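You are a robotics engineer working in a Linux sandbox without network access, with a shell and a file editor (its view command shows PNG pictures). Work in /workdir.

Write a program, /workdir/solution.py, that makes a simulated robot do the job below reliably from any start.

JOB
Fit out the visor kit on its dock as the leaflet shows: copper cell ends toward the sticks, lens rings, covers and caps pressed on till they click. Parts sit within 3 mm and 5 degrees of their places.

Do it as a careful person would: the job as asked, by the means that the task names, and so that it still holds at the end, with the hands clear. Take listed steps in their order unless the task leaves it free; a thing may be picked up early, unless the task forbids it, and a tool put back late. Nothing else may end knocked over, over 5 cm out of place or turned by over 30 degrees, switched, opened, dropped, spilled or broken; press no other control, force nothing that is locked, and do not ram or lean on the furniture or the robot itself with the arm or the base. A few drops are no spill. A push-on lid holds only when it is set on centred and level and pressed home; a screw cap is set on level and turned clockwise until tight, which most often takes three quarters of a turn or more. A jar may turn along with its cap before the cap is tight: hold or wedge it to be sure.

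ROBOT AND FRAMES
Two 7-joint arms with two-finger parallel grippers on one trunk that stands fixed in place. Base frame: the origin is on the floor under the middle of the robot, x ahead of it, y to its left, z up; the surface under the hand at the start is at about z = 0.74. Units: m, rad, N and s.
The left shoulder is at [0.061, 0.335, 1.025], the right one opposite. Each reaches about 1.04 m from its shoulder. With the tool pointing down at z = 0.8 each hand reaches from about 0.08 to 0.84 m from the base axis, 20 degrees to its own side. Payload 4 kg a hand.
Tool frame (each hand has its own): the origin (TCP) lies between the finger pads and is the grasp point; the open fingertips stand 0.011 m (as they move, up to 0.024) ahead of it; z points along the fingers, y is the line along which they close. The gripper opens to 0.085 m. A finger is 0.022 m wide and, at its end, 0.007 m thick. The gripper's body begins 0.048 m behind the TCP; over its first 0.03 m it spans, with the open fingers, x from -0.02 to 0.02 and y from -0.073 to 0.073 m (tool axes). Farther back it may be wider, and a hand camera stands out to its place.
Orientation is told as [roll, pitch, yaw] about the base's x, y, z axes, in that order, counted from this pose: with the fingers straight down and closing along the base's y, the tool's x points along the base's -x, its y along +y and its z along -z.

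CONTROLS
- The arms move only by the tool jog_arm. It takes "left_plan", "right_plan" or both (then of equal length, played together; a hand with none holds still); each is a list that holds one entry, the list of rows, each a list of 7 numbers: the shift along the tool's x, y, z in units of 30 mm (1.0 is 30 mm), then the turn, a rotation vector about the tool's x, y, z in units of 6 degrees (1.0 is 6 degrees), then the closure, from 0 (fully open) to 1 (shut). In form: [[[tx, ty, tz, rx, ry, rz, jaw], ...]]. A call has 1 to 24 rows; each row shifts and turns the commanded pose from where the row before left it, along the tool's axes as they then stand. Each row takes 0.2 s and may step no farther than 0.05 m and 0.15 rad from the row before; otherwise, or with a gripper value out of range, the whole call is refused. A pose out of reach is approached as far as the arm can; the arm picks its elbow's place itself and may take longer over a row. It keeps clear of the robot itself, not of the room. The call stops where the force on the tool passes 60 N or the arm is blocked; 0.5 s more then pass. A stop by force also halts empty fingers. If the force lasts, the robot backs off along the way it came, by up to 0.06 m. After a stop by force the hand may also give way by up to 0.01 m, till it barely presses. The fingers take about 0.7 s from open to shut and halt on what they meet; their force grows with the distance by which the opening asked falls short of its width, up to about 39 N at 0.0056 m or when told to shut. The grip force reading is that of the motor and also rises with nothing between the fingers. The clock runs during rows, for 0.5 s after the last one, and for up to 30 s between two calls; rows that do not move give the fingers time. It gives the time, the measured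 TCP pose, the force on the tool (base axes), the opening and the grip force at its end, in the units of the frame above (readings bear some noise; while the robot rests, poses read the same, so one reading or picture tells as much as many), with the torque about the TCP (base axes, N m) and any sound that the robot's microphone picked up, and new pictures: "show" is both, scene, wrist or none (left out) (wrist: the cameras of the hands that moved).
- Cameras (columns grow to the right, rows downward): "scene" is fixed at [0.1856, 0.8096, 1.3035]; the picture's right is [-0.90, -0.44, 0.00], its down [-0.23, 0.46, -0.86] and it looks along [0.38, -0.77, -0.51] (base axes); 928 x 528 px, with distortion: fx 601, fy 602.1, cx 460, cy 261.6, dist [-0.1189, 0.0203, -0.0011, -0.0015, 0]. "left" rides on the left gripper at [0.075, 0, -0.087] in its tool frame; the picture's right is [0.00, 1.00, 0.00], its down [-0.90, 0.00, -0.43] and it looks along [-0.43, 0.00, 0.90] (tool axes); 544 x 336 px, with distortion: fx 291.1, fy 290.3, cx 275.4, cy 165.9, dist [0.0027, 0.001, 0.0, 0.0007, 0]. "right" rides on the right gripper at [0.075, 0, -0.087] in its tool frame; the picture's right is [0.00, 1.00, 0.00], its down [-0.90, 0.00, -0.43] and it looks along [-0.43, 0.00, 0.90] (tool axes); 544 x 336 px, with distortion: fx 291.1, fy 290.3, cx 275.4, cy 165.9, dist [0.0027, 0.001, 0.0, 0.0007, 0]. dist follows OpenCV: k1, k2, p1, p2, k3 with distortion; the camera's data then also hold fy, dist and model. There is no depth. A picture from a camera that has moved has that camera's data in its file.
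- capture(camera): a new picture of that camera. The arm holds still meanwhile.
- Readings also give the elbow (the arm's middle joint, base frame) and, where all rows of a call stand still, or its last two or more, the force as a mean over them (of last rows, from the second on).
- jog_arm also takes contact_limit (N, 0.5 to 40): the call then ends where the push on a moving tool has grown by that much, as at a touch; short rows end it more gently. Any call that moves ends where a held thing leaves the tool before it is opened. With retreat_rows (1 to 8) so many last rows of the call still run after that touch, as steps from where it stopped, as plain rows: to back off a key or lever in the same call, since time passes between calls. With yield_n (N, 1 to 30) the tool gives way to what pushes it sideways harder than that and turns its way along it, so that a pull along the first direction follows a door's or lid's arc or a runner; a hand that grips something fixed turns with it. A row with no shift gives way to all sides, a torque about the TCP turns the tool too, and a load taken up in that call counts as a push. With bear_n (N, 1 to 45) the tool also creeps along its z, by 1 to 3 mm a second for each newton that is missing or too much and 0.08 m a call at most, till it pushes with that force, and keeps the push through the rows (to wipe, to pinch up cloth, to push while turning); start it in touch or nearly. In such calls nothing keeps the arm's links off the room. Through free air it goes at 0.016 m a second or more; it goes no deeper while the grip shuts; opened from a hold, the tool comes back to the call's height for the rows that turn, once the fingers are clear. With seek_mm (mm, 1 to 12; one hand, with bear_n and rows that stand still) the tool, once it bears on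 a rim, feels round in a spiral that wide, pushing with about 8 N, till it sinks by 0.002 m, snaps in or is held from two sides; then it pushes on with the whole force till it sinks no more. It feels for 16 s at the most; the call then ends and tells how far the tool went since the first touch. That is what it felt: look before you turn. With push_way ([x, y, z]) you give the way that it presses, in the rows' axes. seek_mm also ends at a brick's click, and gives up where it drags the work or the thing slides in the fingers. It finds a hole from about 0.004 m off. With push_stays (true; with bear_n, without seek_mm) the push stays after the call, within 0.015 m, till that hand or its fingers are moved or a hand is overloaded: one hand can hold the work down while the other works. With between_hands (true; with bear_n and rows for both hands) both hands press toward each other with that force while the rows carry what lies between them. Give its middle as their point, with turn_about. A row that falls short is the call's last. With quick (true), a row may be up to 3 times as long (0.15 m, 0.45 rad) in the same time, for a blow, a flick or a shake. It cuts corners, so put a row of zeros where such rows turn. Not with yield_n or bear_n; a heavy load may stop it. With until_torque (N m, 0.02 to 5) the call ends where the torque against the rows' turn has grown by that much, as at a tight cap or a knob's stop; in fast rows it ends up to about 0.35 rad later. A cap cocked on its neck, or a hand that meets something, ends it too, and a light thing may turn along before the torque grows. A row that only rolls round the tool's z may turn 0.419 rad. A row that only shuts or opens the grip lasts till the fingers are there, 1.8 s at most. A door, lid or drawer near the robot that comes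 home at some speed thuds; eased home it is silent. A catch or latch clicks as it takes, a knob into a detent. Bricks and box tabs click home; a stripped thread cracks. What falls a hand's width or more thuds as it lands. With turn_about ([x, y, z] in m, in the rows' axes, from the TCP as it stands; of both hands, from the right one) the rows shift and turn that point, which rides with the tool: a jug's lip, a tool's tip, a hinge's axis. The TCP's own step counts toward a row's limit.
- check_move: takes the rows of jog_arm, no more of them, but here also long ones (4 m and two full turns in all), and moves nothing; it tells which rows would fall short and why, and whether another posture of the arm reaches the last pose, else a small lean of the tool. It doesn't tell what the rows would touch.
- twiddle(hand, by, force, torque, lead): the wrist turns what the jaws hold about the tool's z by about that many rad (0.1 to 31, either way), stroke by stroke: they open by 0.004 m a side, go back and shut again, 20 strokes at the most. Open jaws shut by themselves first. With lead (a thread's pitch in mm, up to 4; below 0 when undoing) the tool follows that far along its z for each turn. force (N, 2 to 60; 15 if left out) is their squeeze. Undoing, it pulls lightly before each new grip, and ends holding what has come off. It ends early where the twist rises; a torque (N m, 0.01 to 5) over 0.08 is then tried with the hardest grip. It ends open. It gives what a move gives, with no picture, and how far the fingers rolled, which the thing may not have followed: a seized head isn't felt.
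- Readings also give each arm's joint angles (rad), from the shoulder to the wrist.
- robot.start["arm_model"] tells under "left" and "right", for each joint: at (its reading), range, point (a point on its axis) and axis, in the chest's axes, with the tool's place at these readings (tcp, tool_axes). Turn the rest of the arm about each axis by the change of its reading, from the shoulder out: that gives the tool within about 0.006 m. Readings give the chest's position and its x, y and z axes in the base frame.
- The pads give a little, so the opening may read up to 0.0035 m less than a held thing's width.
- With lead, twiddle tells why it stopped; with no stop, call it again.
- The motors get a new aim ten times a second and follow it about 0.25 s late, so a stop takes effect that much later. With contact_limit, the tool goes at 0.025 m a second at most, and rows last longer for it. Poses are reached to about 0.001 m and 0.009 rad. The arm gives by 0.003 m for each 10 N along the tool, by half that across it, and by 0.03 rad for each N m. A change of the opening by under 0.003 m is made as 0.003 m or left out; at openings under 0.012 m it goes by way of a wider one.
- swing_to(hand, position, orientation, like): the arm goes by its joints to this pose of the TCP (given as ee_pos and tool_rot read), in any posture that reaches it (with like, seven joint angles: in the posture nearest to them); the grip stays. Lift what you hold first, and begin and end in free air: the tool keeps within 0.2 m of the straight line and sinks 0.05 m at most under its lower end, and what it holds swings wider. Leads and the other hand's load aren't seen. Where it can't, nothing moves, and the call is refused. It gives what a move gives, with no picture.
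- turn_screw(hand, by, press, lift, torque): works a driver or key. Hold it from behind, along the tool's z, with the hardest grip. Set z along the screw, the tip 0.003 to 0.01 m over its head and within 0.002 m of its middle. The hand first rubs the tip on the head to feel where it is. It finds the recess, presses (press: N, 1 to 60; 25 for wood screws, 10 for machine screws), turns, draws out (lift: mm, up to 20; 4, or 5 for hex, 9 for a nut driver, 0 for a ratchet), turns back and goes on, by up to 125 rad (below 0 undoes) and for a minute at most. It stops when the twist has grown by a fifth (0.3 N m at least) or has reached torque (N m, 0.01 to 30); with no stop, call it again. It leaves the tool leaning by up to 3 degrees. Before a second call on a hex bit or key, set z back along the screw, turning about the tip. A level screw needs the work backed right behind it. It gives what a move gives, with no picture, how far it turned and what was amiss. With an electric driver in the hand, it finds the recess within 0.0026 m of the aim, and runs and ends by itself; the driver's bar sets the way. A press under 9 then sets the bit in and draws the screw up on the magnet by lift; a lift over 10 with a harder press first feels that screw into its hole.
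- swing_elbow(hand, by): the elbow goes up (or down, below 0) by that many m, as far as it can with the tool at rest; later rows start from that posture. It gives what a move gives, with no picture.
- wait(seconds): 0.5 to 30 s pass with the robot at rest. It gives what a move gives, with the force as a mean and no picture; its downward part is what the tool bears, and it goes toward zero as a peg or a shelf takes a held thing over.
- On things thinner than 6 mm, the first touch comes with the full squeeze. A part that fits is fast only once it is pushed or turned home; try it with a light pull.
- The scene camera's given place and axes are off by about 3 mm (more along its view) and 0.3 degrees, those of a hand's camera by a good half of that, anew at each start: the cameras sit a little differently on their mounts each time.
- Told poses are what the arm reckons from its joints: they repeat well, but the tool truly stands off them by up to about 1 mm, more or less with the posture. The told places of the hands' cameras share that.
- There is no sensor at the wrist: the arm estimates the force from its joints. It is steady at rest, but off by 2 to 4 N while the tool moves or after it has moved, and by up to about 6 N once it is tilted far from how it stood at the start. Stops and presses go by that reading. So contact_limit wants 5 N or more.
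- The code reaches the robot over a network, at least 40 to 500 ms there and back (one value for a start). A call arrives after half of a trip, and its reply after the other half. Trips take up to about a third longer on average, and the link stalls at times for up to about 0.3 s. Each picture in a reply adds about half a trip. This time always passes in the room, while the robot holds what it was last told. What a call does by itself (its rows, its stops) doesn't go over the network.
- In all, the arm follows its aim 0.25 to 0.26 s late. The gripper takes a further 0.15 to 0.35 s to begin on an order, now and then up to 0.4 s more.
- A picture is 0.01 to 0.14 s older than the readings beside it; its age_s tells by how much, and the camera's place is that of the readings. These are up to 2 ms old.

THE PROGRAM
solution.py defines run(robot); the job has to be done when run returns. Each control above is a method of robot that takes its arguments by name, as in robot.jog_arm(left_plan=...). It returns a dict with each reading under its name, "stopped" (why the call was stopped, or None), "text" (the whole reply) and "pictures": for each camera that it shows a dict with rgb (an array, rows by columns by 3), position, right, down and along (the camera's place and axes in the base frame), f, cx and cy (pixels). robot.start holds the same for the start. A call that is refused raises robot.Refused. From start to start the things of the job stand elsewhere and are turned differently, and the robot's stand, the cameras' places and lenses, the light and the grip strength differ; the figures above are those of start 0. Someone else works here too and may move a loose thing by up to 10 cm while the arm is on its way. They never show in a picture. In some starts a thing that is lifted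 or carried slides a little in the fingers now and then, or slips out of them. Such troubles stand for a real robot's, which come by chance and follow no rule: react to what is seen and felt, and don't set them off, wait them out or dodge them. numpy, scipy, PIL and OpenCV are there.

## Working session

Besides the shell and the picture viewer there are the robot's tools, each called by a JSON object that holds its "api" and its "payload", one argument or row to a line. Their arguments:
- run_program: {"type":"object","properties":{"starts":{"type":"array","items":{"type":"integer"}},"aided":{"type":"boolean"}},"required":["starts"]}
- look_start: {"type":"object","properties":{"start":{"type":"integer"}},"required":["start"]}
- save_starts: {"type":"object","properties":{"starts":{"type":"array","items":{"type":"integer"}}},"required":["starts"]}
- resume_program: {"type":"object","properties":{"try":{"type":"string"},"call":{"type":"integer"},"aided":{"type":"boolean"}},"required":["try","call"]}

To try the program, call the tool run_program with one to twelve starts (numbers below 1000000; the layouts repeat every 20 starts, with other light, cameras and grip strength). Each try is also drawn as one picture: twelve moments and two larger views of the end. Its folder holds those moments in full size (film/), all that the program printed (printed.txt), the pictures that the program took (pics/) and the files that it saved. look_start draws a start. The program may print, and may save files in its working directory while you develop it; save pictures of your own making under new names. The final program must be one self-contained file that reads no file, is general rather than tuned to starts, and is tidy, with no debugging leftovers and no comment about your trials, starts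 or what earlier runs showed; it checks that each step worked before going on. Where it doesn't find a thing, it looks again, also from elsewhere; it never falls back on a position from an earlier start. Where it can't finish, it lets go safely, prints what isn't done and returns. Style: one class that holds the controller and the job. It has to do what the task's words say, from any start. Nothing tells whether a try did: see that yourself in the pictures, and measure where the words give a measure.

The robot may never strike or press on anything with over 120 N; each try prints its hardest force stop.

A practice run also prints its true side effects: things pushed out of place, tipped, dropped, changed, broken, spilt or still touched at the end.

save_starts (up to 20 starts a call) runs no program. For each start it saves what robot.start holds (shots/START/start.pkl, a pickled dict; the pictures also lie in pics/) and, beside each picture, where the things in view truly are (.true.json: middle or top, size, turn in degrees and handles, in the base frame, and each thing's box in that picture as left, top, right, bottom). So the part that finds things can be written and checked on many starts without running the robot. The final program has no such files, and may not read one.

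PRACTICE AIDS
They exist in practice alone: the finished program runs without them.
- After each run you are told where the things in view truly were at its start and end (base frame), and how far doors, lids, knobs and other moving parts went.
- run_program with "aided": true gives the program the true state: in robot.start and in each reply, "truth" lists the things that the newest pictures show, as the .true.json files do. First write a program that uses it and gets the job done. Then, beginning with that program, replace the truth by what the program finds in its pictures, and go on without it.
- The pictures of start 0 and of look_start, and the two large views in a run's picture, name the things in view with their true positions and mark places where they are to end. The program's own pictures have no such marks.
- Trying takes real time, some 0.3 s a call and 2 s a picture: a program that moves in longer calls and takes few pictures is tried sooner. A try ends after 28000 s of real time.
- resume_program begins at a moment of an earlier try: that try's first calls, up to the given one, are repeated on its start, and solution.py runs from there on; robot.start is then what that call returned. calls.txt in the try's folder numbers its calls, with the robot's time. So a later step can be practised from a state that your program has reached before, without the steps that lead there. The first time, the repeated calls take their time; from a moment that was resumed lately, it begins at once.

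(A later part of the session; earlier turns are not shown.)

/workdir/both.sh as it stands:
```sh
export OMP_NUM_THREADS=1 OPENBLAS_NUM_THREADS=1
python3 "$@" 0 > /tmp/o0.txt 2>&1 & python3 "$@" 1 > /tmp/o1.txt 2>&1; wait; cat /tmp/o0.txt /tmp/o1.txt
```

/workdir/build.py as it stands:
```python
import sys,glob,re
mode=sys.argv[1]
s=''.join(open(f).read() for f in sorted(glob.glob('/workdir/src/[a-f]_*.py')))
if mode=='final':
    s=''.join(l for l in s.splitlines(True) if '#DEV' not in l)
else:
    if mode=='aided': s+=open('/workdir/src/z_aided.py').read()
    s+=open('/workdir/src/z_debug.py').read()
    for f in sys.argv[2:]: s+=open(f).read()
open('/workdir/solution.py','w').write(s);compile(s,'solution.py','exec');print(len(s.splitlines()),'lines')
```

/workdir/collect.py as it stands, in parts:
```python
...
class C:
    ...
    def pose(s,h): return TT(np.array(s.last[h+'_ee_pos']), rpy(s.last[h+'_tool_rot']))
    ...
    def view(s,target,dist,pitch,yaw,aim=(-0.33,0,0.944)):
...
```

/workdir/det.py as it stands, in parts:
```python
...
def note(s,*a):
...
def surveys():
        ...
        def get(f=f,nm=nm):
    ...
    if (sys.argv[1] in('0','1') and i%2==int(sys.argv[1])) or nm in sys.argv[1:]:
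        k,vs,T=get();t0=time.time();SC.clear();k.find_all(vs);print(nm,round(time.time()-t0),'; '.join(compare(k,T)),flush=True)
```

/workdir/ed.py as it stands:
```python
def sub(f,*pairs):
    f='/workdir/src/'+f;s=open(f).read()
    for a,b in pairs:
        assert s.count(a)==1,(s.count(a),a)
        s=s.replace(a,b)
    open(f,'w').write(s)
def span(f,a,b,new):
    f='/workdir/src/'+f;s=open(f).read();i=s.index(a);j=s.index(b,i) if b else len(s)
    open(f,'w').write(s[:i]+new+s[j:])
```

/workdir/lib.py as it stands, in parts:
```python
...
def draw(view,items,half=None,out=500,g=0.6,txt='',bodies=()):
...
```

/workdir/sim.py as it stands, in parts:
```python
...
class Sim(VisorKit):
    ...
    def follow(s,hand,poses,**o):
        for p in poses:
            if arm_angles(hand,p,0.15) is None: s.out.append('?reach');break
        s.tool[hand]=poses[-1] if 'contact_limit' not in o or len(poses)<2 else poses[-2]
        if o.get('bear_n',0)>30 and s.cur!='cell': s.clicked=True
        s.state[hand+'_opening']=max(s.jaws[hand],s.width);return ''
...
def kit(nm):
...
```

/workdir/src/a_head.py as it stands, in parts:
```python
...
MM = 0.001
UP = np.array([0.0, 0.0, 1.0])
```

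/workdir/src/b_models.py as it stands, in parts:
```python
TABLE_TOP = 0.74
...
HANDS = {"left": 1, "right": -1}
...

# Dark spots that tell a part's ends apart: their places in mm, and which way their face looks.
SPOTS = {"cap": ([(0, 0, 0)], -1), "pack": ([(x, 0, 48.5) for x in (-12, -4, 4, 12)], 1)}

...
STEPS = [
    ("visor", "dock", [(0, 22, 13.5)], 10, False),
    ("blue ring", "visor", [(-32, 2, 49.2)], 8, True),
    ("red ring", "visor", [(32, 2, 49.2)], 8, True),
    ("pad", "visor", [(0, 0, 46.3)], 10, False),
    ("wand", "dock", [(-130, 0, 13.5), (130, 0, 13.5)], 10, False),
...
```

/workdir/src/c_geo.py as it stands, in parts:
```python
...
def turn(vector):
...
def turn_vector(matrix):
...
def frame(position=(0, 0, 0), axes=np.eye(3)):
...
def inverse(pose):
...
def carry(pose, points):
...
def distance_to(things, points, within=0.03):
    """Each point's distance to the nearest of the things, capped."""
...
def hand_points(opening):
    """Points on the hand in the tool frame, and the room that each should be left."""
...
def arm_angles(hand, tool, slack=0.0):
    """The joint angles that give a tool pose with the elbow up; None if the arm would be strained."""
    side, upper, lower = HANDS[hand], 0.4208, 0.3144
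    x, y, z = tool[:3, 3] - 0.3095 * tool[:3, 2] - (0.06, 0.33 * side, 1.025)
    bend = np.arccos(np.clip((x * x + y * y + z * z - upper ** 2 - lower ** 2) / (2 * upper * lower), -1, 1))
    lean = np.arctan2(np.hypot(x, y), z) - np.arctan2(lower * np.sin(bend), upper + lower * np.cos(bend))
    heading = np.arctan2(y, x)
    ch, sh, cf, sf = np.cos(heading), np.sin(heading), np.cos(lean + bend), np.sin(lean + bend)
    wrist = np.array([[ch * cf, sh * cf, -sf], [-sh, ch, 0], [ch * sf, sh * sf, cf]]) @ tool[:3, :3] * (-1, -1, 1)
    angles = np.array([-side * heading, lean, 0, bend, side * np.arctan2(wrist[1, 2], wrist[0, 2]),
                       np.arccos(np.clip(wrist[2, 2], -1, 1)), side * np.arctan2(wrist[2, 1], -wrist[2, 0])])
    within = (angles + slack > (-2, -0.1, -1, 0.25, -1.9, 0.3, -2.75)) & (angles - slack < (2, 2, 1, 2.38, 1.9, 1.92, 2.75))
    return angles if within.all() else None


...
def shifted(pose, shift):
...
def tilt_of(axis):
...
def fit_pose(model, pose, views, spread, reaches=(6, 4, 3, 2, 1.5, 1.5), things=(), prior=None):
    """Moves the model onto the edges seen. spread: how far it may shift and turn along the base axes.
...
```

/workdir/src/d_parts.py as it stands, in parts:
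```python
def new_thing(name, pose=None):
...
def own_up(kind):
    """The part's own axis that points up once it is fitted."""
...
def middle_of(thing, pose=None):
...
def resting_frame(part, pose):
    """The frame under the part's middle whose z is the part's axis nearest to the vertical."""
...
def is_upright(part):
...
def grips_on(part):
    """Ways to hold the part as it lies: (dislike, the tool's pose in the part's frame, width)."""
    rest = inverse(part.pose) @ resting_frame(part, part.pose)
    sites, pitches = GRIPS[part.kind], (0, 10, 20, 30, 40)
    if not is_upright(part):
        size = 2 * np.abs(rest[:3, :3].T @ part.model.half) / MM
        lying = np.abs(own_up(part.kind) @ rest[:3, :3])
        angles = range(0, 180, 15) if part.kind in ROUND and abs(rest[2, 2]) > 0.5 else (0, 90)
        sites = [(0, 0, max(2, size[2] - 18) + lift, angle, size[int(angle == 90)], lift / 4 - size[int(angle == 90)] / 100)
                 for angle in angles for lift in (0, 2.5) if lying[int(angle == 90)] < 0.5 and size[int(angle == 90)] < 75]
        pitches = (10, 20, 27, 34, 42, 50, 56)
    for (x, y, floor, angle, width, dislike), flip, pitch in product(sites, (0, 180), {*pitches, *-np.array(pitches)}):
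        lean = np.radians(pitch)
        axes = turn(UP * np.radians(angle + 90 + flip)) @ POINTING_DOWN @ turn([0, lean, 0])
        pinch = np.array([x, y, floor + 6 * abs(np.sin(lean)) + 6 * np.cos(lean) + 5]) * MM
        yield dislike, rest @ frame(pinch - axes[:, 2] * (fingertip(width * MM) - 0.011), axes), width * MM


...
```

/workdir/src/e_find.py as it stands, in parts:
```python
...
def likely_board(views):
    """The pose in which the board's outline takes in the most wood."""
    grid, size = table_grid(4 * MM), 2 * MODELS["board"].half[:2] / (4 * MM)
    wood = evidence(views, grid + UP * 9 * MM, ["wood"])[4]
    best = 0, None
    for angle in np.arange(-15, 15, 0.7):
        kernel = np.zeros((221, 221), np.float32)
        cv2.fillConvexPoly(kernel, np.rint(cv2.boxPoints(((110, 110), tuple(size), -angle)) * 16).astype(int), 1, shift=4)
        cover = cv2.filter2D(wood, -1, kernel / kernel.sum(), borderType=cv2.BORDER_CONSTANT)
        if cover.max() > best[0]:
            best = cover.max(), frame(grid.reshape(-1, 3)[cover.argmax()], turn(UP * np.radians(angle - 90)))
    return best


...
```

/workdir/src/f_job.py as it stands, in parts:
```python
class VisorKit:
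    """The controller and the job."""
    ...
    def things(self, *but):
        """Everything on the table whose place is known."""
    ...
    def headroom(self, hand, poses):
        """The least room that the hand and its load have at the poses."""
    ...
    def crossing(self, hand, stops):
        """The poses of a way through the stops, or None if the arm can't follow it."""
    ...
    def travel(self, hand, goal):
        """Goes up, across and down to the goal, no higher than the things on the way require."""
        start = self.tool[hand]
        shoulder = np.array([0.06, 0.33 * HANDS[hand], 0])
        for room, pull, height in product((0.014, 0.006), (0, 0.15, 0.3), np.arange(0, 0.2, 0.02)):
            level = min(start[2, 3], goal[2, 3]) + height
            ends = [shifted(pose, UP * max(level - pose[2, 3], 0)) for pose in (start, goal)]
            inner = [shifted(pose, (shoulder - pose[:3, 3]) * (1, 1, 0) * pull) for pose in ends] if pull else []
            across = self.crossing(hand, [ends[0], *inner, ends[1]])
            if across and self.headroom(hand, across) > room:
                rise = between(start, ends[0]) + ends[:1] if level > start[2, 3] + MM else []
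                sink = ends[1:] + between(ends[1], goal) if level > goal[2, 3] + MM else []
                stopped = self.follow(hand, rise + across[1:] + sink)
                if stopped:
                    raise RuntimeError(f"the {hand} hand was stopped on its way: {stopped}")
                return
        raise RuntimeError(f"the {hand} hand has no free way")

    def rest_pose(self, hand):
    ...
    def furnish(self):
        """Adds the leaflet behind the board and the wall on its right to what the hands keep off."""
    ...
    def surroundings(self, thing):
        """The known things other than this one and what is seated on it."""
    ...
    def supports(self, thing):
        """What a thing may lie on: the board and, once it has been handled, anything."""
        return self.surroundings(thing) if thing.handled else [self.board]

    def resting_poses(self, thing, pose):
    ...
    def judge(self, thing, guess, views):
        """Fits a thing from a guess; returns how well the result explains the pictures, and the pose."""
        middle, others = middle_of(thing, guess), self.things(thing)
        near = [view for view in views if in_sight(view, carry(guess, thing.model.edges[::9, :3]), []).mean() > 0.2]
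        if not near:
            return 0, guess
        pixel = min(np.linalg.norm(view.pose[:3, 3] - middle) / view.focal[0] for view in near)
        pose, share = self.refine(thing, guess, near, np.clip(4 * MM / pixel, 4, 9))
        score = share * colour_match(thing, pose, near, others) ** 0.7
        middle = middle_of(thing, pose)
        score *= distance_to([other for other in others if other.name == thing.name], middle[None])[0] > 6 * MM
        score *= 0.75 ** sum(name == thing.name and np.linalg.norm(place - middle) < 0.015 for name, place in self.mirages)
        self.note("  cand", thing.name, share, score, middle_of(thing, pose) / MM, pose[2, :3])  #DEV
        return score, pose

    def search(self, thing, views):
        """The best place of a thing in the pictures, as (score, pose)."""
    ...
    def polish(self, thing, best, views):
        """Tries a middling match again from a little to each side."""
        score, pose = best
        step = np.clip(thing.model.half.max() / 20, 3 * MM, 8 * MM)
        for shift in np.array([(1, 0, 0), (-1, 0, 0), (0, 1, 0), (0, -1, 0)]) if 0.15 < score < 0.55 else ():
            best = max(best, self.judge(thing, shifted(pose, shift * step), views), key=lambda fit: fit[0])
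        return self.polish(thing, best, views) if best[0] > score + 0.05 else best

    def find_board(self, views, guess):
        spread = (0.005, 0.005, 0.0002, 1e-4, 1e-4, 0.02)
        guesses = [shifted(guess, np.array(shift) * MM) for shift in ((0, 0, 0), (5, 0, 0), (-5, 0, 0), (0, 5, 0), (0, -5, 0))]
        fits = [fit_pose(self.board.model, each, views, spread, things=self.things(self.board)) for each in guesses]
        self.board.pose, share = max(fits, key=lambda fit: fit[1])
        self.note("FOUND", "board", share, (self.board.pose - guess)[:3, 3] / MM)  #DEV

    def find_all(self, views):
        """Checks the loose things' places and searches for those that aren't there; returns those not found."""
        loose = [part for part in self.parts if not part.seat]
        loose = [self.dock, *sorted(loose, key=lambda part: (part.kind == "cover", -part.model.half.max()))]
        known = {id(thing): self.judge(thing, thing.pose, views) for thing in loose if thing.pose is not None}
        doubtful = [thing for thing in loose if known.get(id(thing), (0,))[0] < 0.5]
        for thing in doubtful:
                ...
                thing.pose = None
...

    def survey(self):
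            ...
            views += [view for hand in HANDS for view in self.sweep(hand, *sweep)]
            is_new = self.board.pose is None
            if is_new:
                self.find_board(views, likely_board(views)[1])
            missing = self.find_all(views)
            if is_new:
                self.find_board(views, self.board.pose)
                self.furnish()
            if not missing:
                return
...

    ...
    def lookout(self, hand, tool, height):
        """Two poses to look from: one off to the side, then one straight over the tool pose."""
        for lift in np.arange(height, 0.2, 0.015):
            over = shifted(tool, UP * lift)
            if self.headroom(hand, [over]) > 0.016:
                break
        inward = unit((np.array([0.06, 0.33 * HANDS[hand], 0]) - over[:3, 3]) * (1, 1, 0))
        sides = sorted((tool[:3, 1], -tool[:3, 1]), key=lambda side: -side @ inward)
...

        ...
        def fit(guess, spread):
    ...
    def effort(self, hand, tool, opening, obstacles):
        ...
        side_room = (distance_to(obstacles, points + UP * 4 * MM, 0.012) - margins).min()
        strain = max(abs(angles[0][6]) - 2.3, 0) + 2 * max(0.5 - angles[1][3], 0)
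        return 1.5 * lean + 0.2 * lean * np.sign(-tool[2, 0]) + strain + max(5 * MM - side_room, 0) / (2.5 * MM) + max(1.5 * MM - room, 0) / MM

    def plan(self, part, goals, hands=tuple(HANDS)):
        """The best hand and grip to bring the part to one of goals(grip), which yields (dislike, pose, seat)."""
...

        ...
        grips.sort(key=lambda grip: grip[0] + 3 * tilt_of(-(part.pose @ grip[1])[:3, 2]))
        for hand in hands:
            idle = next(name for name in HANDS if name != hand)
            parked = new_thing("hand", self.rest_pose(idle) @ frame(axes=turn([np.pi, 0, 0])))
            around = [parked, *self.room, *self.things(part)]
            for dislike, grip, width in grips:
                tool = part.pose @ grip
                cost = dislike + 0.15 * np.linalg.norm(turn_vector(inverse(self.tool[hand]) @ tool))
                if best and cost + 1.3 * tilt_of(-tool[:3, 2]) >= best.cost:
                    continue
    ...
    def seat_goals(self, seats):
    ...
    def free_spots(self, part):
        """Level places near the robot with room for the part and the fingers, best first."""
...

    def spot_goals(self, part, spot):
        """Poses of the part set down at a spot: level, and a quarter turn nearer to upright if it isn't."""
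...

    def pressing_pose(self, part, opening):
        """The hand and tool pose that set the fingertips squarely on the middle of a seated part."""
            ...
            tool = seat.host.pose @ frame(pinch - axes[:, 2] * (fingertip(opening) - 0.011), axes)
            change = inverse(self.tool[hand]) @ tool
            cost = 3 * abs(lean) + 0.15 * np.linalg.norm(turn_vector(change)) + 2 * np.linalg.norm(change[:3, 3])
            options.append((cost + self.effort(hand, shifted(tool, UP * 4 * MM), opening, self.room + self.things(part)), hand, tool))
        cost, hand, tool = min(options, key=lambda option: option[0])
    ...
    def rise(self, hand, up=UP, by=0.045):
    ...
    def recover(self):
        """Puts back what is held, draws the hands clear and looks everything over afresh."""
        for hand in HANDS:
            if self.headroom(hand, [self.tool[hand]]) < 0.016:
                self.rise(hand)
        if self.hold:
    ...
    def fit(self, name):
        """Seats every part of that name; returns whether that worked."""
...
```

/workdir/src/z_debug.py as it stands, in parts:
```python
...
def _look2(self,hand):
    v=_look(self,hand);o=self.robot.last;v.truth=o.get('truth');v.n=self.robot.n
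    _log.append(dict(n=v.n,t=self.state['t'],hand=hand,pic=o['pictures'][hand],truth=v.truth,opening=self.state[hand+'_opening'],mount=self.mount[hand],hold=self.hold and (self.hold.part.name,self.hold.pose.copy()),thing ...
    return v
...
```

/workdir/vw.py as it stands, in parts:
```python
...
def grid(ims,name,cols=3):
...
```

```bash
cd /workdir && cat /tmp/bash_jobs.1000/b2dbaed905f0/stdout | cut -c1-200; timeout 570 bash both.sh sim.py
```

```text
007_start16  | false  {'pack': 0.22}
008_start0  | false H {'cell': 0.49, 'cover': 0.31, 'cap': 0.34}
008_start10 cap 0.57 d[0 0 1] yaw0 tilt 135/90 | false  {}
008_start15  | false H {'cell': 0.21, 'cover': 0.31, 'cap': 0.43}
008_start19  | false  {}
008_start3 cap 0.49 d[ 2 -2  2] yaw0 tilt 90/0 | false H {'cell': 0.21, 'cover': 0.28, 'cap': 0.35}
008_start6  | false  {}
012_start12  | false H {'cover': 0.5, 'cap': 0.33}
012_start14 dock 0.41 d[ -5 -10   0] yaw0 tilt 3/3 | false  {'pack': 0.21}
012_start17 wand 0.37 d[1 0 4] yaw1 tilt 4/0 | false H {'cell': 0.24, 'cover': 0.3, 'cap': 0.36}
012_start7 board 0.61 d[ 0 -5  0] yaw0 tilt 0/0 | false  {'pack': 0.22}
007_start5 pack 0.69 d[0 0 0] yaw-89 tilt 90/90 | false  {}
008_start1  | false H {'cell': 0.22, 'cover': 0.28, 'cap': 0.21, 'pack': 0.46}
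008_start12 cell 0.49 d[ 3  2 -5] yaw0 tilt 0/0 | false  {}
008_start18 cap 0.75 d[ 0 -1 -2] yaw0 tilt 0/90 | false H {'cell': 0.27, 'cover': 0.34, 'cap': 0.42}
008_start2 cap 0.75 d[0 1 0] yaw0 tilt 180/0 | false  {}
008_start4  | false H {'cover': 0.52, 'cap': 0.41, 'pack': 0.37}
008_start8 pack 0.94 d[-1  1  0] yaw45 tilt 90/90 | false  {}
012_start13  | false H {'cover': 0.31, 'cap': 0.28, 'pack': 0.34}
012_start15  | false  {}
012_start2  | false H {'cell': 0.23, 'cover': 0.34, 'cap': 0.4}
012_start9  | false  {}
07 16 71 !the cell does not sit right; !the left hand has no free way; cap* r 3.6 55/15; !no grip on the cap ['cell', 'cell', 'cap']
08  0 8 !the cell does not sit right ['cell', 'cell']
08 10 21 !the cell does not sit right; !no grip on the cap ['cell', 'cell', 'cap']
08 15 8 !the cell does not sit right ['cell', 'cell']
08 19 6 !the cell does not sit right ['cell', 'cell']
08  3 8 !the cell does not sit right ['cell', 'cell']
08  6 7 !the cell does not sit right ['cell', 'cell']
12 12 7 cell l 3.1 20/20; !the cell does not sit right ['cell', 'cell']
12 14 10 cell* r 2.0 10/10; !the cell does not sit right ['cell', 'cell']
12 17 8 !the cell does not sit right; cell* l 1.9 22/40; !the cell does not sit right ['cell', 'cell']
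12  7 8 !the cell does not sit right ['cell', 'cell']
07  5 72 !the cell does not sit right; !no grip on the cap; !no grip on the pack ['cell', 'cell', 'cap', 'pack']
08  1 6 !the cell does not sit right ['cell', 'cell']
08 12 7 !the cell does not sit right ['cell', 'cell']
08 18 46 !the cell does not sit right; !the left hand has no free way; !no grip on the cap ['cell', 'cell', 'cap']
08  2 8 !the cell does not sit right ['cell', 'cell']
08  4 6 !the cell does not sit right ['cell', 'cell']
08  8 32 !the cell does not sit right; !no grip on the pack ['cell', 'cell', 'pack']
12 13 7 !the cell does not sit right ['cell', 'cell']
12 15 8 !the cell does not sit right ['cell', 'cell']
12  2 7 !the cell does not sit right ['cell', 'cell']
12  9 7 !the cell does not sit right ['cell', 'cell']
```

```bash
cd /workdir && sed -i "s/        if o.get('bear_n',0)>30/        if o.get('bear_n')==6: s.tool[hand]=shifted(s.tool[hand],-UP*.003)\n        if o.get('bear_n',0)>30/" sim.py && cat > t.py <<'E'
from sim import *
import collections
for nm,kind in (('007_start16','cap'),('008_start10','cap'),('007_start5','cap'),('008_start18','cap'),('007_start5','pack'),('008_start8','pack')):
    k=kit(nm)
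    for name,*_ in STEPS:
        if name==kind: break
        for s,p in zip([s for s in k.seats if s.name==name],[p for p in k.parts if p.name==name]): p.pose=s.host.pose@s.poses[0];p.seat=s
    p=[p for p in k.parts if p.name==kind and not is_upright(p)][0]
    print(nm,kind,middle_of(p),p.pose[:3,2],carry(inverse(k.board.pose),middle_of(p)))
    for hand in ['right']:
        R=collections.defaultdict(set)
        for dis,g,w in grips_on(p):
            t=p.pose@g;lean=round(np.degrees(tilt_of(-t[:3,2]))*np.sign(t[2,0]));pts,m=hand_points(round(w+.005,3))
            a=[arm_angles(hand,shifted(t,UP*l)) is not None for l in(0,.12)]
            r=[th.name for th in [p,*k.room,*k.things(p)] if (distance_to([th],carry(t,pts),.012)-m).min()<.0007]
            head=round(np.degrees(np.arctan2(t[1,2],t[0,2]))/30)*30
            if abs(lean)>25: R[lean,head].add(('' if all(a) else 'A' if not a[0] else 'a')+''.join(x[:2] for x in r) or 'OK')
        print('  ',' '.join('%d@%d:%s'%(*q,'OK' if 'OK' in v else min(v,key=len)) for q,v in sorted(R.items()) if len(R)<25 or 'OK' in v))
E
python3 t.py
```

```text
007_start16 cap [ 0.58 -0.47  0.75] [-0.  0. -1.] [ 0.4  -0.06  0.01]
   -42@30:OK -34@-90:OK -34@-60:OK -34@-30:OK -34@30:OK -34@60:OK -27@-180:OK -27@-150:OK -27@-120:OK -27@-90:OK -27@-60:OK -27@30:OK -27@60:OK -27@90:OK -27@120:OK -27@150:OK -27@180:OK 27@-150:OK 27@-120:OK 27@-90:OK 27@-60:OK 27@30:OK 27@60:OK 27@90:OK 34@-90:OK 34@-60:OK 34@-30:OK 34@30:OK 34@60:OK 42@-90:OK 42@-60:OK 42@30:OK 50@-90:OK 56@-90:OK 56@-60:OK
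008_start10 cap [ 0.8  -0.3   0.75] [-1.  0.  0.] [0.32 0.16 0.01]
   -56@0:Aslbopa -56@180:Aslle -50@0:Aslbopa -50@180:Aslle -42@0:Abopa -42@180:Ale -34@0:Apa -34@180:Ale -27@0:Apa -27@180:Ale 27@0:OK 27@180:Ale 34@0:Apa 34@180:Ale 42@0:Apa 42@180:Ale 50@0:Apa 50@180:Ale 56@0:Apa 56@180:Ale
007_start5 cap [ 0.59 -0.31  0.75] [-0.01 -1.   -0.  ] [ 0.38 -0.04  0.01]
   -56@-90:slbo -56@90:slslpa -50@-90:slbo -50@90:slslpa -42@-90:bo -42@90:slpa -34@-90:OK -34@90:pa -27@-90:pa -27@90:pa 27@-90:pa 27@90:pa 34@-90:OK 34@90:pa 42@-90:OK 42@90:slpa 50@-90:OK 50@90:slpa 56@-90:OK 56@90:slpa
008_start18 cap [ 0.75 -0.26  0.75] [-0. -1. -0.] [0.38 0.11 0.01]
   -56@-90:Aslbo -56@90:slsl -50@-90:Aslbo -50@90:slsl -42@-90:Abo -42@90:sl -34@-90:A -34@90:OK -27@-90:a -27@90:OK 27@-90:a 27@90:OK 34@-90:A 34@90:OK 42@-90:A 42@90:sl 50@-90:A 50@90:sl 56@-90:A 56@90:sl
007_start5 pack [ 0.65 -0.34  0.75] [ 0.65  0.76 -0.  ] [0.41 0.02 0.01]
   -56@-150:Asllebo -56@60:slsl -51@-150:Aslbo -51@60:slsl -43@-150:Abo -43@60:sl -35@-150:A -35@60:sl -28@-150:a -28@60:OK 28@-150:a 28@60:OK 35@-150:A 35@60:sl 43@-150:A 43@60:sl 51@-150:A 51@60:sl 56@-150:Alebo 56@60:sl
008_start8 pack [ 0.79 -0.43  0.75] [ 0.46 -0.89 -0.  ] [0.41 0.15 0.01]
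   -56@-60:slbo -56@120:Aslsl -50@-60:slbo -50@120:Aslsl -42@-60:bo -42@120:Asl -34@-60:OK -34@120:Asl -27@-60:OK -27@120:A 27@-60:OK 27@120:A 34@-60:OK 34@120:Asl 42@-60:OK 42@120:Asl 50@-60:OK 50@120:Asl 56@-60:OK 56@120:Asl
```

```bash
cd /workdir && cat > e1.py <<'E'
from ed import *
span('f_job.py','    def spot_goals','    def pressing_pose','''    def spot_goals(self, part, spots, turns):
        """Poses of the part set down at the spots, level or tipped toward upright by one of the turns, in degrees.

        A part that is left lying has its top end toward the robot or the side, where a hand gets at it."""
        rest = (inverse(resting_frame(part, part.pose)) @ part.pose)[:3, :3]
        up = own_up(part.kind)

        def goals(grip):
            for angle, way in product(turns, (1, -1) if any(turns) else (1,)):
                axes = turn(rest @ grip[:3, 1] * np.radians(angle * way)) @ rest
                if angle and (axes @ up)[2] < (rest @ up)[2] + 0.45:
                    continue
                height = -((part.model.edges[:, :3] - part.model.middle) @ axes[2]).min()
                for (rank, spot), yaw in product(enumerate(spots), np.arange(12) * np.pi / 6):
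                    goal = frame(spot + UP * height, turn(UP * yaw) @ axes) @ frame(-part.model.middle)
                    toward = goal[0, :3] @ up
                    if angle or abs((axes @ up)[2]) > 0.5 or -0.8 < toward < -0.2:
                        yield 0.1 * rank + (90 - angle) % 90 / 25 + max(toward, 0), goal, None
        return goals

    def progress(self, part, seats):
        """The best plan that seats the part or, if it isn't upright, tips it toward that."""
        if is_upright(part):
            return self.plan(part, self.seat_goals(seats))
        return self.plan(part, self.spot_goals(part, self.free_spots(part), TIPPING.get(part.kind, (90, 82))))

    def next_move(self, part, seats):
        """A plan that makes progress if there is a good one, else one to a free spot from where there is."""
        best = self.progress(part, seats)
        for spot in self.free_spots(part) if best is None or best.cost > 3.5 else ():
            plan = self.plan(part, self.spot_goals(part, [spot], (0,)))
            if plan:
                there, part.pose = part.pose, plan.goal
                onward = self.progress(part, seats)
                part.pose = there
                if onward:
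                    return best if best and best.cost < plan.cost + onward.cost + 1 else plan
        return best

''')
sub('f_job.py',('def plan(self, part, goals, hands=tuple(HANDS)):','def plan(self, part, goals):'),('''        for hand in hands:
            idle''','''        for hand in HANDS:
            idle'''),
('''        """What a thing may lie on: the board and, once it has been handled, anything."""
        return self.surroundings(thing) if thing.handled else [self.board]
''','''        """What a thing may lie on: the board and, once it has been handled, anything unlike itself."""
        return [other for other in self.surroundings(thing) if other is self.board or thing.handled and other.name != thing.name]
'''))
sub('b_models.py',('''
# Dark spots''','''
# By how many degrees a part may be tipped and set down; it falls the rest of a quarter turn.
TIPPING = {"cap": (90, 75, 62), "cell": (90, 70, 50)}

# Dark spots'''))
sub('c_geo.py',('''    return angles if within.all() else None''','''    return angles if within.all() and np.hypot(x + 0.06, y + 0.33 * side) > 0.3 - slack / 4 else None'''),
('None if the arm would be strained."""','None if the arm would be strained or cramped."""'))
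sub('d_parts.py',('pitches = (10, 20, 27, 34, 42, 50, 56)','pitches = (0, 10, 20, 28, 34, 41, 49, 56)'))
E
python3 e1.py; timeout 570 bash both.sh sim.py | grep -v "[0-9]  $"
```

```text
Traceback (most recent call last):
  File "/workdir/sim.py", line 55, in <module>
    k.withdraw();o=[x for j,x in enumerate(k.out) if j==0 or x!=k.out[j-1]]
    ~~~~~~~~~~^^
  File "/workdir/src/f_job.py", line 744, in withdraw
    self.park(hand)
    ~~~~~~~~~^^^^^^
  File "/workdir/src/f_job.py", line 126, in park
    self.travel(hand, rest)
    ~~~~~~~~~~~^^^^^^^^^^^^
  File "/workdir/src/f_job.py", line 112, in travel
    raise RuntimeError(f"the {hand} hand has no free way")
RuntimeError: the left hand has no free way
07  5 31 cap* r 3.5 0/0; cap* r 2.7 56/6; !no grip on the cap; pack* r -0.4 8/0; pack* r 1.9 33/56 
08 12 10 !the right hand has no free way; cover* l 2.2 5/29 
08 18 22 cell* r 0.0 0/0; !the left hand has no free way; cap* r 3.8 27/33 
08  8 12 pack* r 0.0 9/9; pack* r 1.9 33/55 
```

```bash
cd /workdir && cat > t.py <<'E'
from sim import *
import io,contextlib
tr=VisorKit.travel
def travel(s,hand,goal):
    try: tr(s,hand,goal)
    except RuntimeError:
        a=s.tool[hand];print('NOWAY',hand,s.cur,bool(s.hold),a[:3,3],a[:3,2],arm_angles(hand,a,.08),'->',goal[:3,3],goal[:3,2],arm_angles(hand,goal,.08),'room',round(s.headroom(hand,[a]),3),round(s.headroom(hand,[goal]),3),s.crossing(hand,[a,goal]) is not None);raise
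Sim.travel=travel
globals()['ATTEMPTS']=7
import sim
for nm in ('007_start16','008_start12','008_start18'):
    k=kit(nm)
    for name,*_ in STEPS: k.fit(name)
    print(nm,k.out[:8])
E
python3 t.py | grep -v Trying | uniq | cut -c1-260 | head -20
```

```text
NOWAY left cover False [0.38 0.36 0.98] [-0. -0. -1.] [-0.09  0.11  0.    1.97 -0.    1.06  0.09] -> [ 0.58 -0.46  0.95] [ 0.21 -0.8  -0.56] [ 0.88  1.24  0.    0.44 -0.63  0.63  0.79] room 0.024 -0.005 True
NOWAY right cap False [ 0.38 -0.03  0.98] [ 0.22 -0.8  -0.56] [ 1.14  0.88  0.    1.14  0.6   1.91 -2.48] -> [0.42 0.01 0.95] [ 0.22 -0.8  -0.56] [ 1.11  1.05  0.    0.88  0.64  1.97 -2.4 ] room 0.024 -0.009 True
NOWAY left cap False [0.38 0.36 1.02] [-0. -0. -1.] [-0.09  0.06  0.    1.87 -0.    1.21  0.09] -> [0.38 0.36 0.98] [ 0.  0. -1.] [-0.09  0.11  0.    1.97  0.    1.06  0.09] room -0.038 -0.038 True
NOWAY right cap False [ 0.38 -0.03  0.98] [ 0.22 -0.8  -0.56] [ 1.14  0.88  0.    1.14  0.6   1.91 -2.48] -> [0.42 0.01 0.95] [ 0.22 -0.8  -0.56] [ 1.11  1.05  0.    0.88  0.64  1.97 -2.4 ] room 0.024 -0.009 True
NOWAY left cap False [0.38 0.36 1.02] [-0. -0. -1.] [-0.09  0.06  0.    1.87 -0.    1.21  0.09] -> [0.38 0.36 0.98] [ 0.  0. -1.] [-0.09  0.11  0.    1.97  0.    1.06  0.09] room -0.038 -0.038 True
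NOWAY left cap False [0.38 0.36 1.07] [-0. -0. -1.] [-0.09  0.03  0.    1.75 -0.    1.36  0.09] -> [0.38 0.36 0.98] [ 0.  0. -1.] [-0.09  0.11  0.    1.97  0.    1.06  0.09] room -0.047 -0.038 True
NOWAY left cap False [0.38 0.36 1.11] [-0. -0. -1.] [-0.09  0.02  0.    1.62 -0.    1.5   0.09] -> [0.38 0.36 0.98] [ 0.  0. -1.] [-0.09  0.11  0.    1.97  0.    1.06  0.09] room -0.047 -0.038 True
NOWAY left cap False [0.38 0.36 1.16] [-0. -0. -1.] [-0.09  0.02  0.    1.48 -0.    1.65  0.09] -> [0.38 0.36 0.98] [ 0.  0. -1.] [-0.09  0.11  0.    1.97  0.    1.06  0.09] room -0.026 -0.038 True
NOWAY left cap False [0.38 0.36 1.2 ] [-0. -0. -1.] [-0.09  0.03  0.    1.31 -0.    1.79  0.09] -> [0.38 0.36 0.98] [ 0.  0. -1.] [-0.09  0.11  0.    1.97  0.    1.06  0.09] room -0.02 -0.038 True
NOWAY left cap False [0.38 0.36 1.25] [-0. -0. -1.] [-0.09  0.07  0.    1.13 -0.    1.94  0.09] -> [0.38 0.36 0.98] [ 0.  0. -1.] [-0.09  0.11  0.    1.97  0.    1.06  0.09] room -0.008 -0.038 True
NOWAY left cap False [0.38 0.36 1.29] [-0. -0. -1.] None -> [0.38 0.36 0.98] [ 0.  0. -1.] [-0.09  0.11  0.    1.97  0.    1.06  0.09] room -0.0 -0.038 False
NOWAY left cap False [0.38 0.36 1.34] [-0. -0. -1.] None -> [ 0.37 -0.01  0.85] [ 0.12 -0.46 -0.88] [ 0.63  0.46  0.    2.19 -1.24  0.32 -1.29] room 0.024 0.024 False
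NOWAY left cap False [0.38 0.36 1.34] [-0. -0. -1.] None -> [0.38 0.36 0.98] [ 0.  0. -1.] [-0.09  0.11  0.    1.97  0.    1.06  0.09] room 0.024 0.024 False
007_start16 ['!the left hand has no free way', 'cap* r 2.5 33/28', '!the right hand has no free way', '!the left hand has no free way', '!the right hand has no free way', '!the left hand has no free way', '!the left hand has no free way', '!the left hand has n
NOWAY right cell False [ 0.41 -0.02  0.9 ] [ 0.05 -0.   -1.  ] [0.75 0.51 0.   1.7  0.04 0.9  0.72] -> [0.47 0.33 0.95] [ 0.82 -0.   -0.58] [ 1.33  1.11  0.    0.73  1.01  1.23 -1.66] room 0.024 -0.079 True
NOWAY right cover False [ 0.38 -0.36  0.98] [-0.  0. -1.] [-0.09  0.11  0.    1.97  0.    1.06  0.09] -> [0.47 0.33 0.95] [ 0.82 -0.   -0.58] [ 1.33  1.11  0.    0.73  1.01  1.23 -1.66] room 0.024 -0.079 False
008_start12 ['!the right hand has no free way', '!the right hand has no free way', '!the right hand has no free way', '!the right hand has no free way', 'cover* l 2.2 5/29']
NOWAY left cover False [ 0.47 -0.16  0.98] [ 0.36  0.   -0.93] [ 1.03  0.7   0.    1.11  0.35  1.16 -1.25] -> [ 0.48 -0.22  0.95] [ 0.36  0.   -0.93] [ 1.06  0.86  0.    0.9   0.34  1.22 -1.27] room 0.024 -0.013 True
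NOWAY left cover False [ 0.47 -0.16  0.98] [ 0.19 -0.02 -0.98] [ 0.95  0.76  0.    0.95  0.15  1.31 -1.09] -> [ 0.48 -0.22  0.95] [ 0.19 -0.02 -0.98] [ 0.99  0.93  0.    0.71  0.16  1.38 -1.12] room 0.024 -0.009 True
NOWAY left cover False [ 0.47 -0.16  0.98] [ 0.36  0.   -0.93] [ 1.03  0.7   0.    1.11  0.35  1.16 -1.25] -> [ 0.48 -0.22  0.95] [ 0.36  0.   -0.93] [ 1.06  0.86  0.    0.9   0.34  1.22 -1.27] room 0.024 -0.013 True
```

```bash
cd /workdir && cat > e1.py <<'E'
from ed import *
sub('f_job.py',('''            parked = new_thing("hand", self.rest_pose(idle) @ frame(axes=turn([np.pi, 0, 0])))
''','''            parked = new_thing("hand", self.rest_pose(idle) @ frame((0, 0, 0.2), turn([np.pi, 0, 0])))
'''),('product((0.014, 0.006), (0, 0.15, 0.3)','product((0.014, 0.006, 0.0), (0, 0.15, 0.3)'),
('''        for lift in np.arange(height, 0.2, 0.015):
            over = shifted(tool, UP * lift)
            if self.headroom(hand, [over]) > 0.016:
                break
''','''        over = max((shifted(tool, UP * lift) for lift in np.arange(height, 0.2, 0.015)),
                   key=lambda pose: (arm_angles(hand, pose, 0.04) is not None, round(min(self.headroom(hand, [pose]), 0.016), 3)))
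'''),
('''        strain = max(abs(angles[0][6]) - 2.3, 0) + 2 * max(0.5 - angles[1][3], 0)
''','''        strain = max(abs(angles[0][6]) - 2.3, 0) + 2 * max(0.5 - angles[1][3], 0) + 4 * max(-HANDS[hand] * tool[1, 3] - 0.15, 0)
'''),
('''            if self.headroom(hand, [self.tool[hand]]) < 0.016:
                self.rise(hand)''','''            if self.tool[hand][2, 3] < TABLE_TOP + 0.13:
                self.rise(hand)'''))
sub('d_parts.py',('lift / 4 - size[int(angle == 90)] / 100)','lift / 4 + 0.7 - size[int(angle == 90)] / 100)'))
E
python3 e1.py; sed -i 's/        k.withdraw();o=/        try: k.withdraw()\n        except RuntimeError as e: k.out.append(str(e))\n        o=/' sim.py; timeout 570 bash both.sh sim.py | grep -v "[0-9]  $"; VERB=1 python3 sim.py 007_start5 | grep -A12 "plan cap" | cut -c1-100 | grep -E "plan|TROUB"| head
```

```text
07 16 35 cap* r 3.2 34/27; cap* l 3.9 49/12; !no grip on the cap 
08 10 17 cap* r 4.8 27/34 
12 12 10 cell l 3.1 20/20; cover* l 1.7 4/19 
12 14 12 cell* r 2.0 10/10; cell* l 0.3 0/0 
12 17 8 cell* l 1.9 22/40 
07  5 37 cap* r 4.2 0/0; cap* r 3.4 56/6; !no grip on the cap; pack* r 0.3 8/0; pack* r 2.6 33/56 
08 12 10 cover* l 1.7 4/19 
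08 18 25 cell* r 0.0 0/0; cap* r 4.5 27/33 
08  8 14 pack* r 0.7 9/9; pack* r 2.6 33/55 
plan cap right 4.43 0.01 False 0.0 0.0
plan cap right 3.5 0.01 False 56.0 6.0
plan cap left 0.0 0.01 True 0.0 0.08
plan cap right 0.0 0.01 True 0.0 0.08
plan cap left 0.0 0.01 True 0.0 0.08
plan cap right 0.0 0.01 True 0.0 0.08
plan cap left 0.0 0.01 True 0.0 0.08
plan cap right 0.0 0.01 True 0.0 0.08
TROUBLE no grip on the cap
plan cap left 0.09 0.01 True 0.0 0.08
```

```bash
cd /workdir && cat > e1.py <<'E'
from ed import *
sub('f_job.py',('''                cost = dislike + 0.15 * np.linalg.norm(turn_vector(inverse(self.tool[hand]) @ tool))
''','''                cost = dislike + self.detour(hand, tool)
'''),('''    def plan(self, part, goals):''','''    def detour(self, hand, tool):
        """The cost of taking the hand from where it is to a pose."""
        change = inverse(self.tool[hand]) @ tool
        return 0.15 * np.linalg.norm(turn_vector(change)) + np.linalg.norm(change[:3, 3])

    def plan(self, part, goals):'''),
('''            change = inverse(self.tool[hand]) @ tool
            cost = 3 * abs(lean) + 0.15 * np.linalg.norm(turn_vector(change)) + 2 * np.linalg.norm(change[:3, 3])
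''','''            cost = 3 * abs(lean) + self.detour(hand, tool)
'''),('best is None or best.cost > 3.5','best is None or best.cost > 3.8'))
E
python3 e1.py; timeout 570 bash both.sh sim.py | grep  "!\|\[\|?"; echo; SEED=1 timeout 570 bash both.sh sim.py | grep  "!\|\[\|?"; echo;  SEED=2 timeout 300 bash both.sh sim.py | grep  "!\|\[\|?"
```

```text
07  5 57 !no grip on the cover; !no grip on the cap; pack* r 0.4 12/0; pack* r 2.7 33/56 ['cover', 'cap']
08  2 32 cell* r 1.6 0/0; !no grip on the cap ['cap']
```

```bash
cd /workdir && (VERB=1 python3 - <<'E' > /tmp/a.txt 2>&1 &
from det import *
import det
G=dict(surveys())
k,vs,T=G['012_start14']();b=likely_board(vs)[1];print(b[:3,3],[(t['centre'],t['yaw']) for t in T if t['name'] in('visor kit board','charging dock')])
k.find_board(vs,b);print(k.board.pose[:3,3],np.degrees(turn_vector(k.board.pose)));print(k.search(k.dock,vs)[0])
E
)
VERB=1 python3 - <<'E' 2>&1 | cut -c1-140
from det import *
import det
G=dict(surveys())
for nm in ('012_start7','012_start17','008_start1'):
    k,vs,T=G[nm]();b=likely_board(vs)[1];print(nm,b[:3,3]*1000,[(t['centre'],t['yaw']) for t in T if t['name'] in('visor kit board',)])
    for s in ((0, 0, 0), (5, 0, 0), (-5, 0, 0), (0, 5, 0), (0, -5, 0)):
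        p,sh=fit_pose(k.board.model,shifted(b,np.array(s)*MM),vs,(0.005, 0.005, 0.0002, 1e-4, 1e-4, 0.02));print('   ',p[:3,3]*1000,np.degrees(turn_vector(p))[2].round(1),sh.round(2))
    if nm=='012_start7':
        grid([draw(v,[(k.board.model,p)],out=600,g=.8) for v in (vs[3],vs[7])],'v/a.png',2)
E
sleep 5; cut -c1-120 /tmp/a.txt | head -24
```

```text
012_start7 [644.  72. 740.] [([0.645, 0.073, 0.75], -91.0)]
    [644.95  73.   739.84] -90.9 0.54
    [645.05  73.28 739.82] -90.9 0.51
    [640.03  74.73 740.07] -91.0 0.46
    [644.97  74.64 739.91] -90.9 0.56
    [644.85  68.1  739.87] -90.9 0.56
012_start17 [636.  92. 740.] [([0.637, 0.092, 0.75], -91.0)]
    [638.93  92.44 740.  ] -90.6 0.51
    [638.98  92.43 740.  ] -90.6 0.51
    [632.99  92.59 740.  ] -90.6 0.47
    [638.92  92.46 740.  ] -90.6 0.51
    [638.81  85.73 739.98] -90.6 0.44
008_start1 [692. -36. 740.] [([0.695, -0.035, 0.75], -89.0)]
    [689.83 -35.   740.03] -89.6 0.52
    [695.83 -35.09 739.91] -89.5 0.56
    [689.8  -34.94 740.04] -89.6 0.52
    [689.91 -35.01 740.03] -89.6 0.51
    [689.84 -35.06 740.03] -89.6 0.51
```

View /workdir/v/a.png

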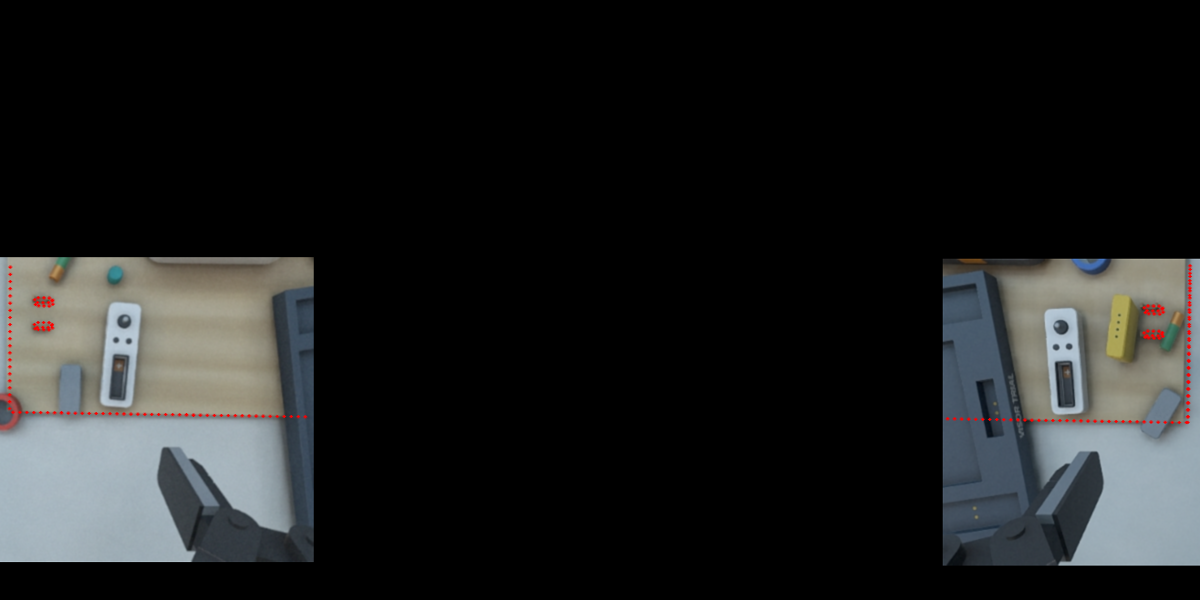

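```bash
cut -c1-120 /tmp/a.txt | head -24
```

```text
[0.64 0.02 0.74] [([0.502, 0.069, 0.76], -128.0), ([0.64, 0.022, 0.75], -90.0)]
FOUND board 0.59 [ 2.3  -1.92 -0.05]
[0.64 0.02 0.74] [ -0.     0.   -89.99]
 peak 0.88
   refine dock 0.45 0.46 0.11 [-0.1   0.11 -0.51]
  cand dock 0.46 0.41 [496.51  58.66 759.55] [-0.03  0.04  1.  ]
   refine dock 0.38 0.39 0.08 [-0.09  0.11 -0.57]
  cand dock 0.39 0.34 [496.41  58.54 759.65] [ 0.03 -0.04  1.  ]
 peak 0.48
   refine dock 0.15 0.15 2.52 [-0.18  0.79 -0.23]
  cand dock 0.15 0.1 [568.32 152.69 760.68] [0. 0. 1.]
   refine dock 0.14 0.14 2.66 [-0.52  1.39 -1.17]
  cand dock 0.14 0.09 [568.79 152.55 760.67] [-0. -0.  1.]
 peak 0.38
   refine dock 0.14 0.14 0.73 [ 0.2   0.03 -0.5 ]
  cand dock 0.14 0.1 [689.87 114.31 760.41] [0. 0. 1.]
   refine dock 0.13 0.13 0.81 [-0.05  0.1  -1.24]
  cand dock 0.13 0.08 [690.21 114.74 760.51] [-0. -0.  1.]
 peak 0.38
   refine dock 0.1 0.13 3.66 [ 0.02 -0.81 -4.26]
  cand dock 0.13 0.1 [426.29 -33.12 757.51] [ 0.02 -0.03  1.  ]
   refine dock 0.12 0.13 5.71 [ 0.06 -0.82 -2.89]
  cand dock 0.13 0.1 [425.97 -32.82 757.34] [-0.02  0.03  1.  ]
 peak 0.34
```

```bash
cd /workdir && cat > e1.py <<'E'
from ed import *
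span('f_job.py','    def find_board','    def find_all','''    def find_board(self, views, guess, leeway):
        """Fits the board to the edges of its colour, which shadows don't share."""
        hues = [Record(**{**vars(view), "image": 100 + 200 * view.shades[..., :2]}) for view in views]
        spread = (leeway, leeway, 0.0002, 1e-4, 1e-4, 3 * leeway)
        self.board.pose, share = fit_pose(self.board.model, guess, hues, spread, things=self.things(self.board))
        self.note("FOUND", "board", share, (self.board.pose - guess)[:3, 3] / MM)  #DEV

''')
sub('f_job.py',('''            is_new = self.board.pose is None
            if is_new:
                self.find_board(views, likely_board(views)[1])
            missing = self.find_all(views)
            if is_new:
                self.find_board(views, self.board.pose)
                self.furnish()
''','''            if self.board.pose is None:
                self.find_board(views, likely_board(views))
                self.furnish()
            missing = self.find_all(views)
'''),('np.clip(4 * MM / pixel, 4, 9)','np.clip((3 * MM + thing.model.half.max() / 25) / pixel, 4, 10)'),
('''        for shift in np.array([(1, 0, 0), (-1, 0, 0), (0, 1, 0), (0, -1, 0)]) if 0.15 < score < 0.55 else ():
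            best = max(best, self.judge(thing, shifted(pose, shift * step), views), key=lambda fit: fit[0])
''','''        for shift in [(1, 0, 0), (-1, 0, 0), (0, 1, 0), (0, -1, 0)] if 0.15 < score < 0.55 else ():
            guess = shifted(pose, resting_frame(thing, pose)[:3, :3] @ shift * step)
            best = max(best, self.judge(thing, guess, views), key=lambda fit: fit[0])
'''),('np.clip(thing.model.half.max() / 20, 3 * MM, 8 * MM)','max(thing.model.half.max() / 15, 3 * MM)'),
('def find_board(self, views, guess, leeway):','def find_board(self, views, guess):'),('spread = (leeway, leeway, 0.0002, 1e-4, 1e-4, 3 * leeway)','spread = (0.005, 0.005, 0.0002, 1e-4, 1e-4, 0.02)'))
sub('e_find.py',('''turn(UP * np.radians(angle - 90)))
    return best
''','''turn(UP * np.radians(angle - 90)))
    return best[1]
'''))
E
python3 e1.py; cat > t.py <<'E'
from det import *
for i,(nm,get) in enumerate(surveys()):
    if i%2!=int(sys.argv[1]): continue
    k,vs,T=get();SC.clear();k.find_board(vs,likely_board(vs));t=[t for t in T if t['name']=='visor kit board'][0]
    print(((k.board.pose[:2,3]-t['centre'][:2])/MM).round(1),round(np.degrees(turn_vector(k.board.pose))[2]-t['yaw'],1),round(SC['board'][0],2),end=' | ')
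E
bash both.sh t.py; sed -i 's/k.find_all(vs);print(nm/k.find_board(vs,likely_board(vs));k.find_all(vs);print(nm/' det.py; echo; timeout 480 bash both.sh det.py | grep -v "[0-9] $"
```

```text
[-0.2 -1.7] -0.1 0.53 | [-0.6  1. ] 0.0 0.5 | [ 1.3 -0.3] -0.2 0.51 | [0.  0.9] -0.1 0.62 | [ 0.1 -1.5] 0.1 0.55 | [ 0.7 -0.1] -0.4 0.41 | [ 0.1 -0.6] -0.1 0.54 | [ 0.8 -0.9] 0.0 0.42 | [ 1.6 -0.4] -0.0 0.57 | [ 0.5 -0.7] 0.4 0.65 | [-0.5  0.5] 0.1 0.65 | [-0.6 -0.1] 0.5 0.45 | [-0.4 -0.1] -0.5 0.58 | [ 0.8 -0.7] 0.0 0.4 | [0.2 0.1] -0.1 0.49 | [-0.9  1.9] 0.2 0.43 | [0.6 0.4] -0.2 0.46 | [0.4 0.1] -0.6 0.6 | [ 0.4 -0.1] -0.5 0.64 | [-0.1  1.2] -0.1 0.59 | [-1.   1.9] 0.2 0.44 | [-1.7  0.9] -0.1 0.59 | 
008_start10 20 cap 0.58 d[ 0  0 -2] yaw0 tilt 180/90
008_start3 25 cap 0.48 d[ 2 -2  2] yaw0 tilt 90/0
007_start5 42 pack 0.69 d[0 0 0] yaw-90 tilt 90/90
008_start12 26 cell 0.50 d[ 3  2 -5] yaw0 tilt 0/0
008_start18 30 cap 0.76 d[ 0 -1 -2] yaw0 tilt 0/90
008_start8 17 pack 0.94 d[-1  1  0] yaw45 tilt 90/90
```

```bash
cd /workdir && python3 - <<'E'
from ed import *
sub('z_debug.py',("    _log.append(dict(n=v.n,","    j=self.state[hand+'_joint angles']\n    if abs(j[2])>.3: self.note('ELBOW',hand,j)\n    _log.append(dict(joints=j,n=v.n,"))
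E
python3 build.py debug
```

```text
1517 lines
```

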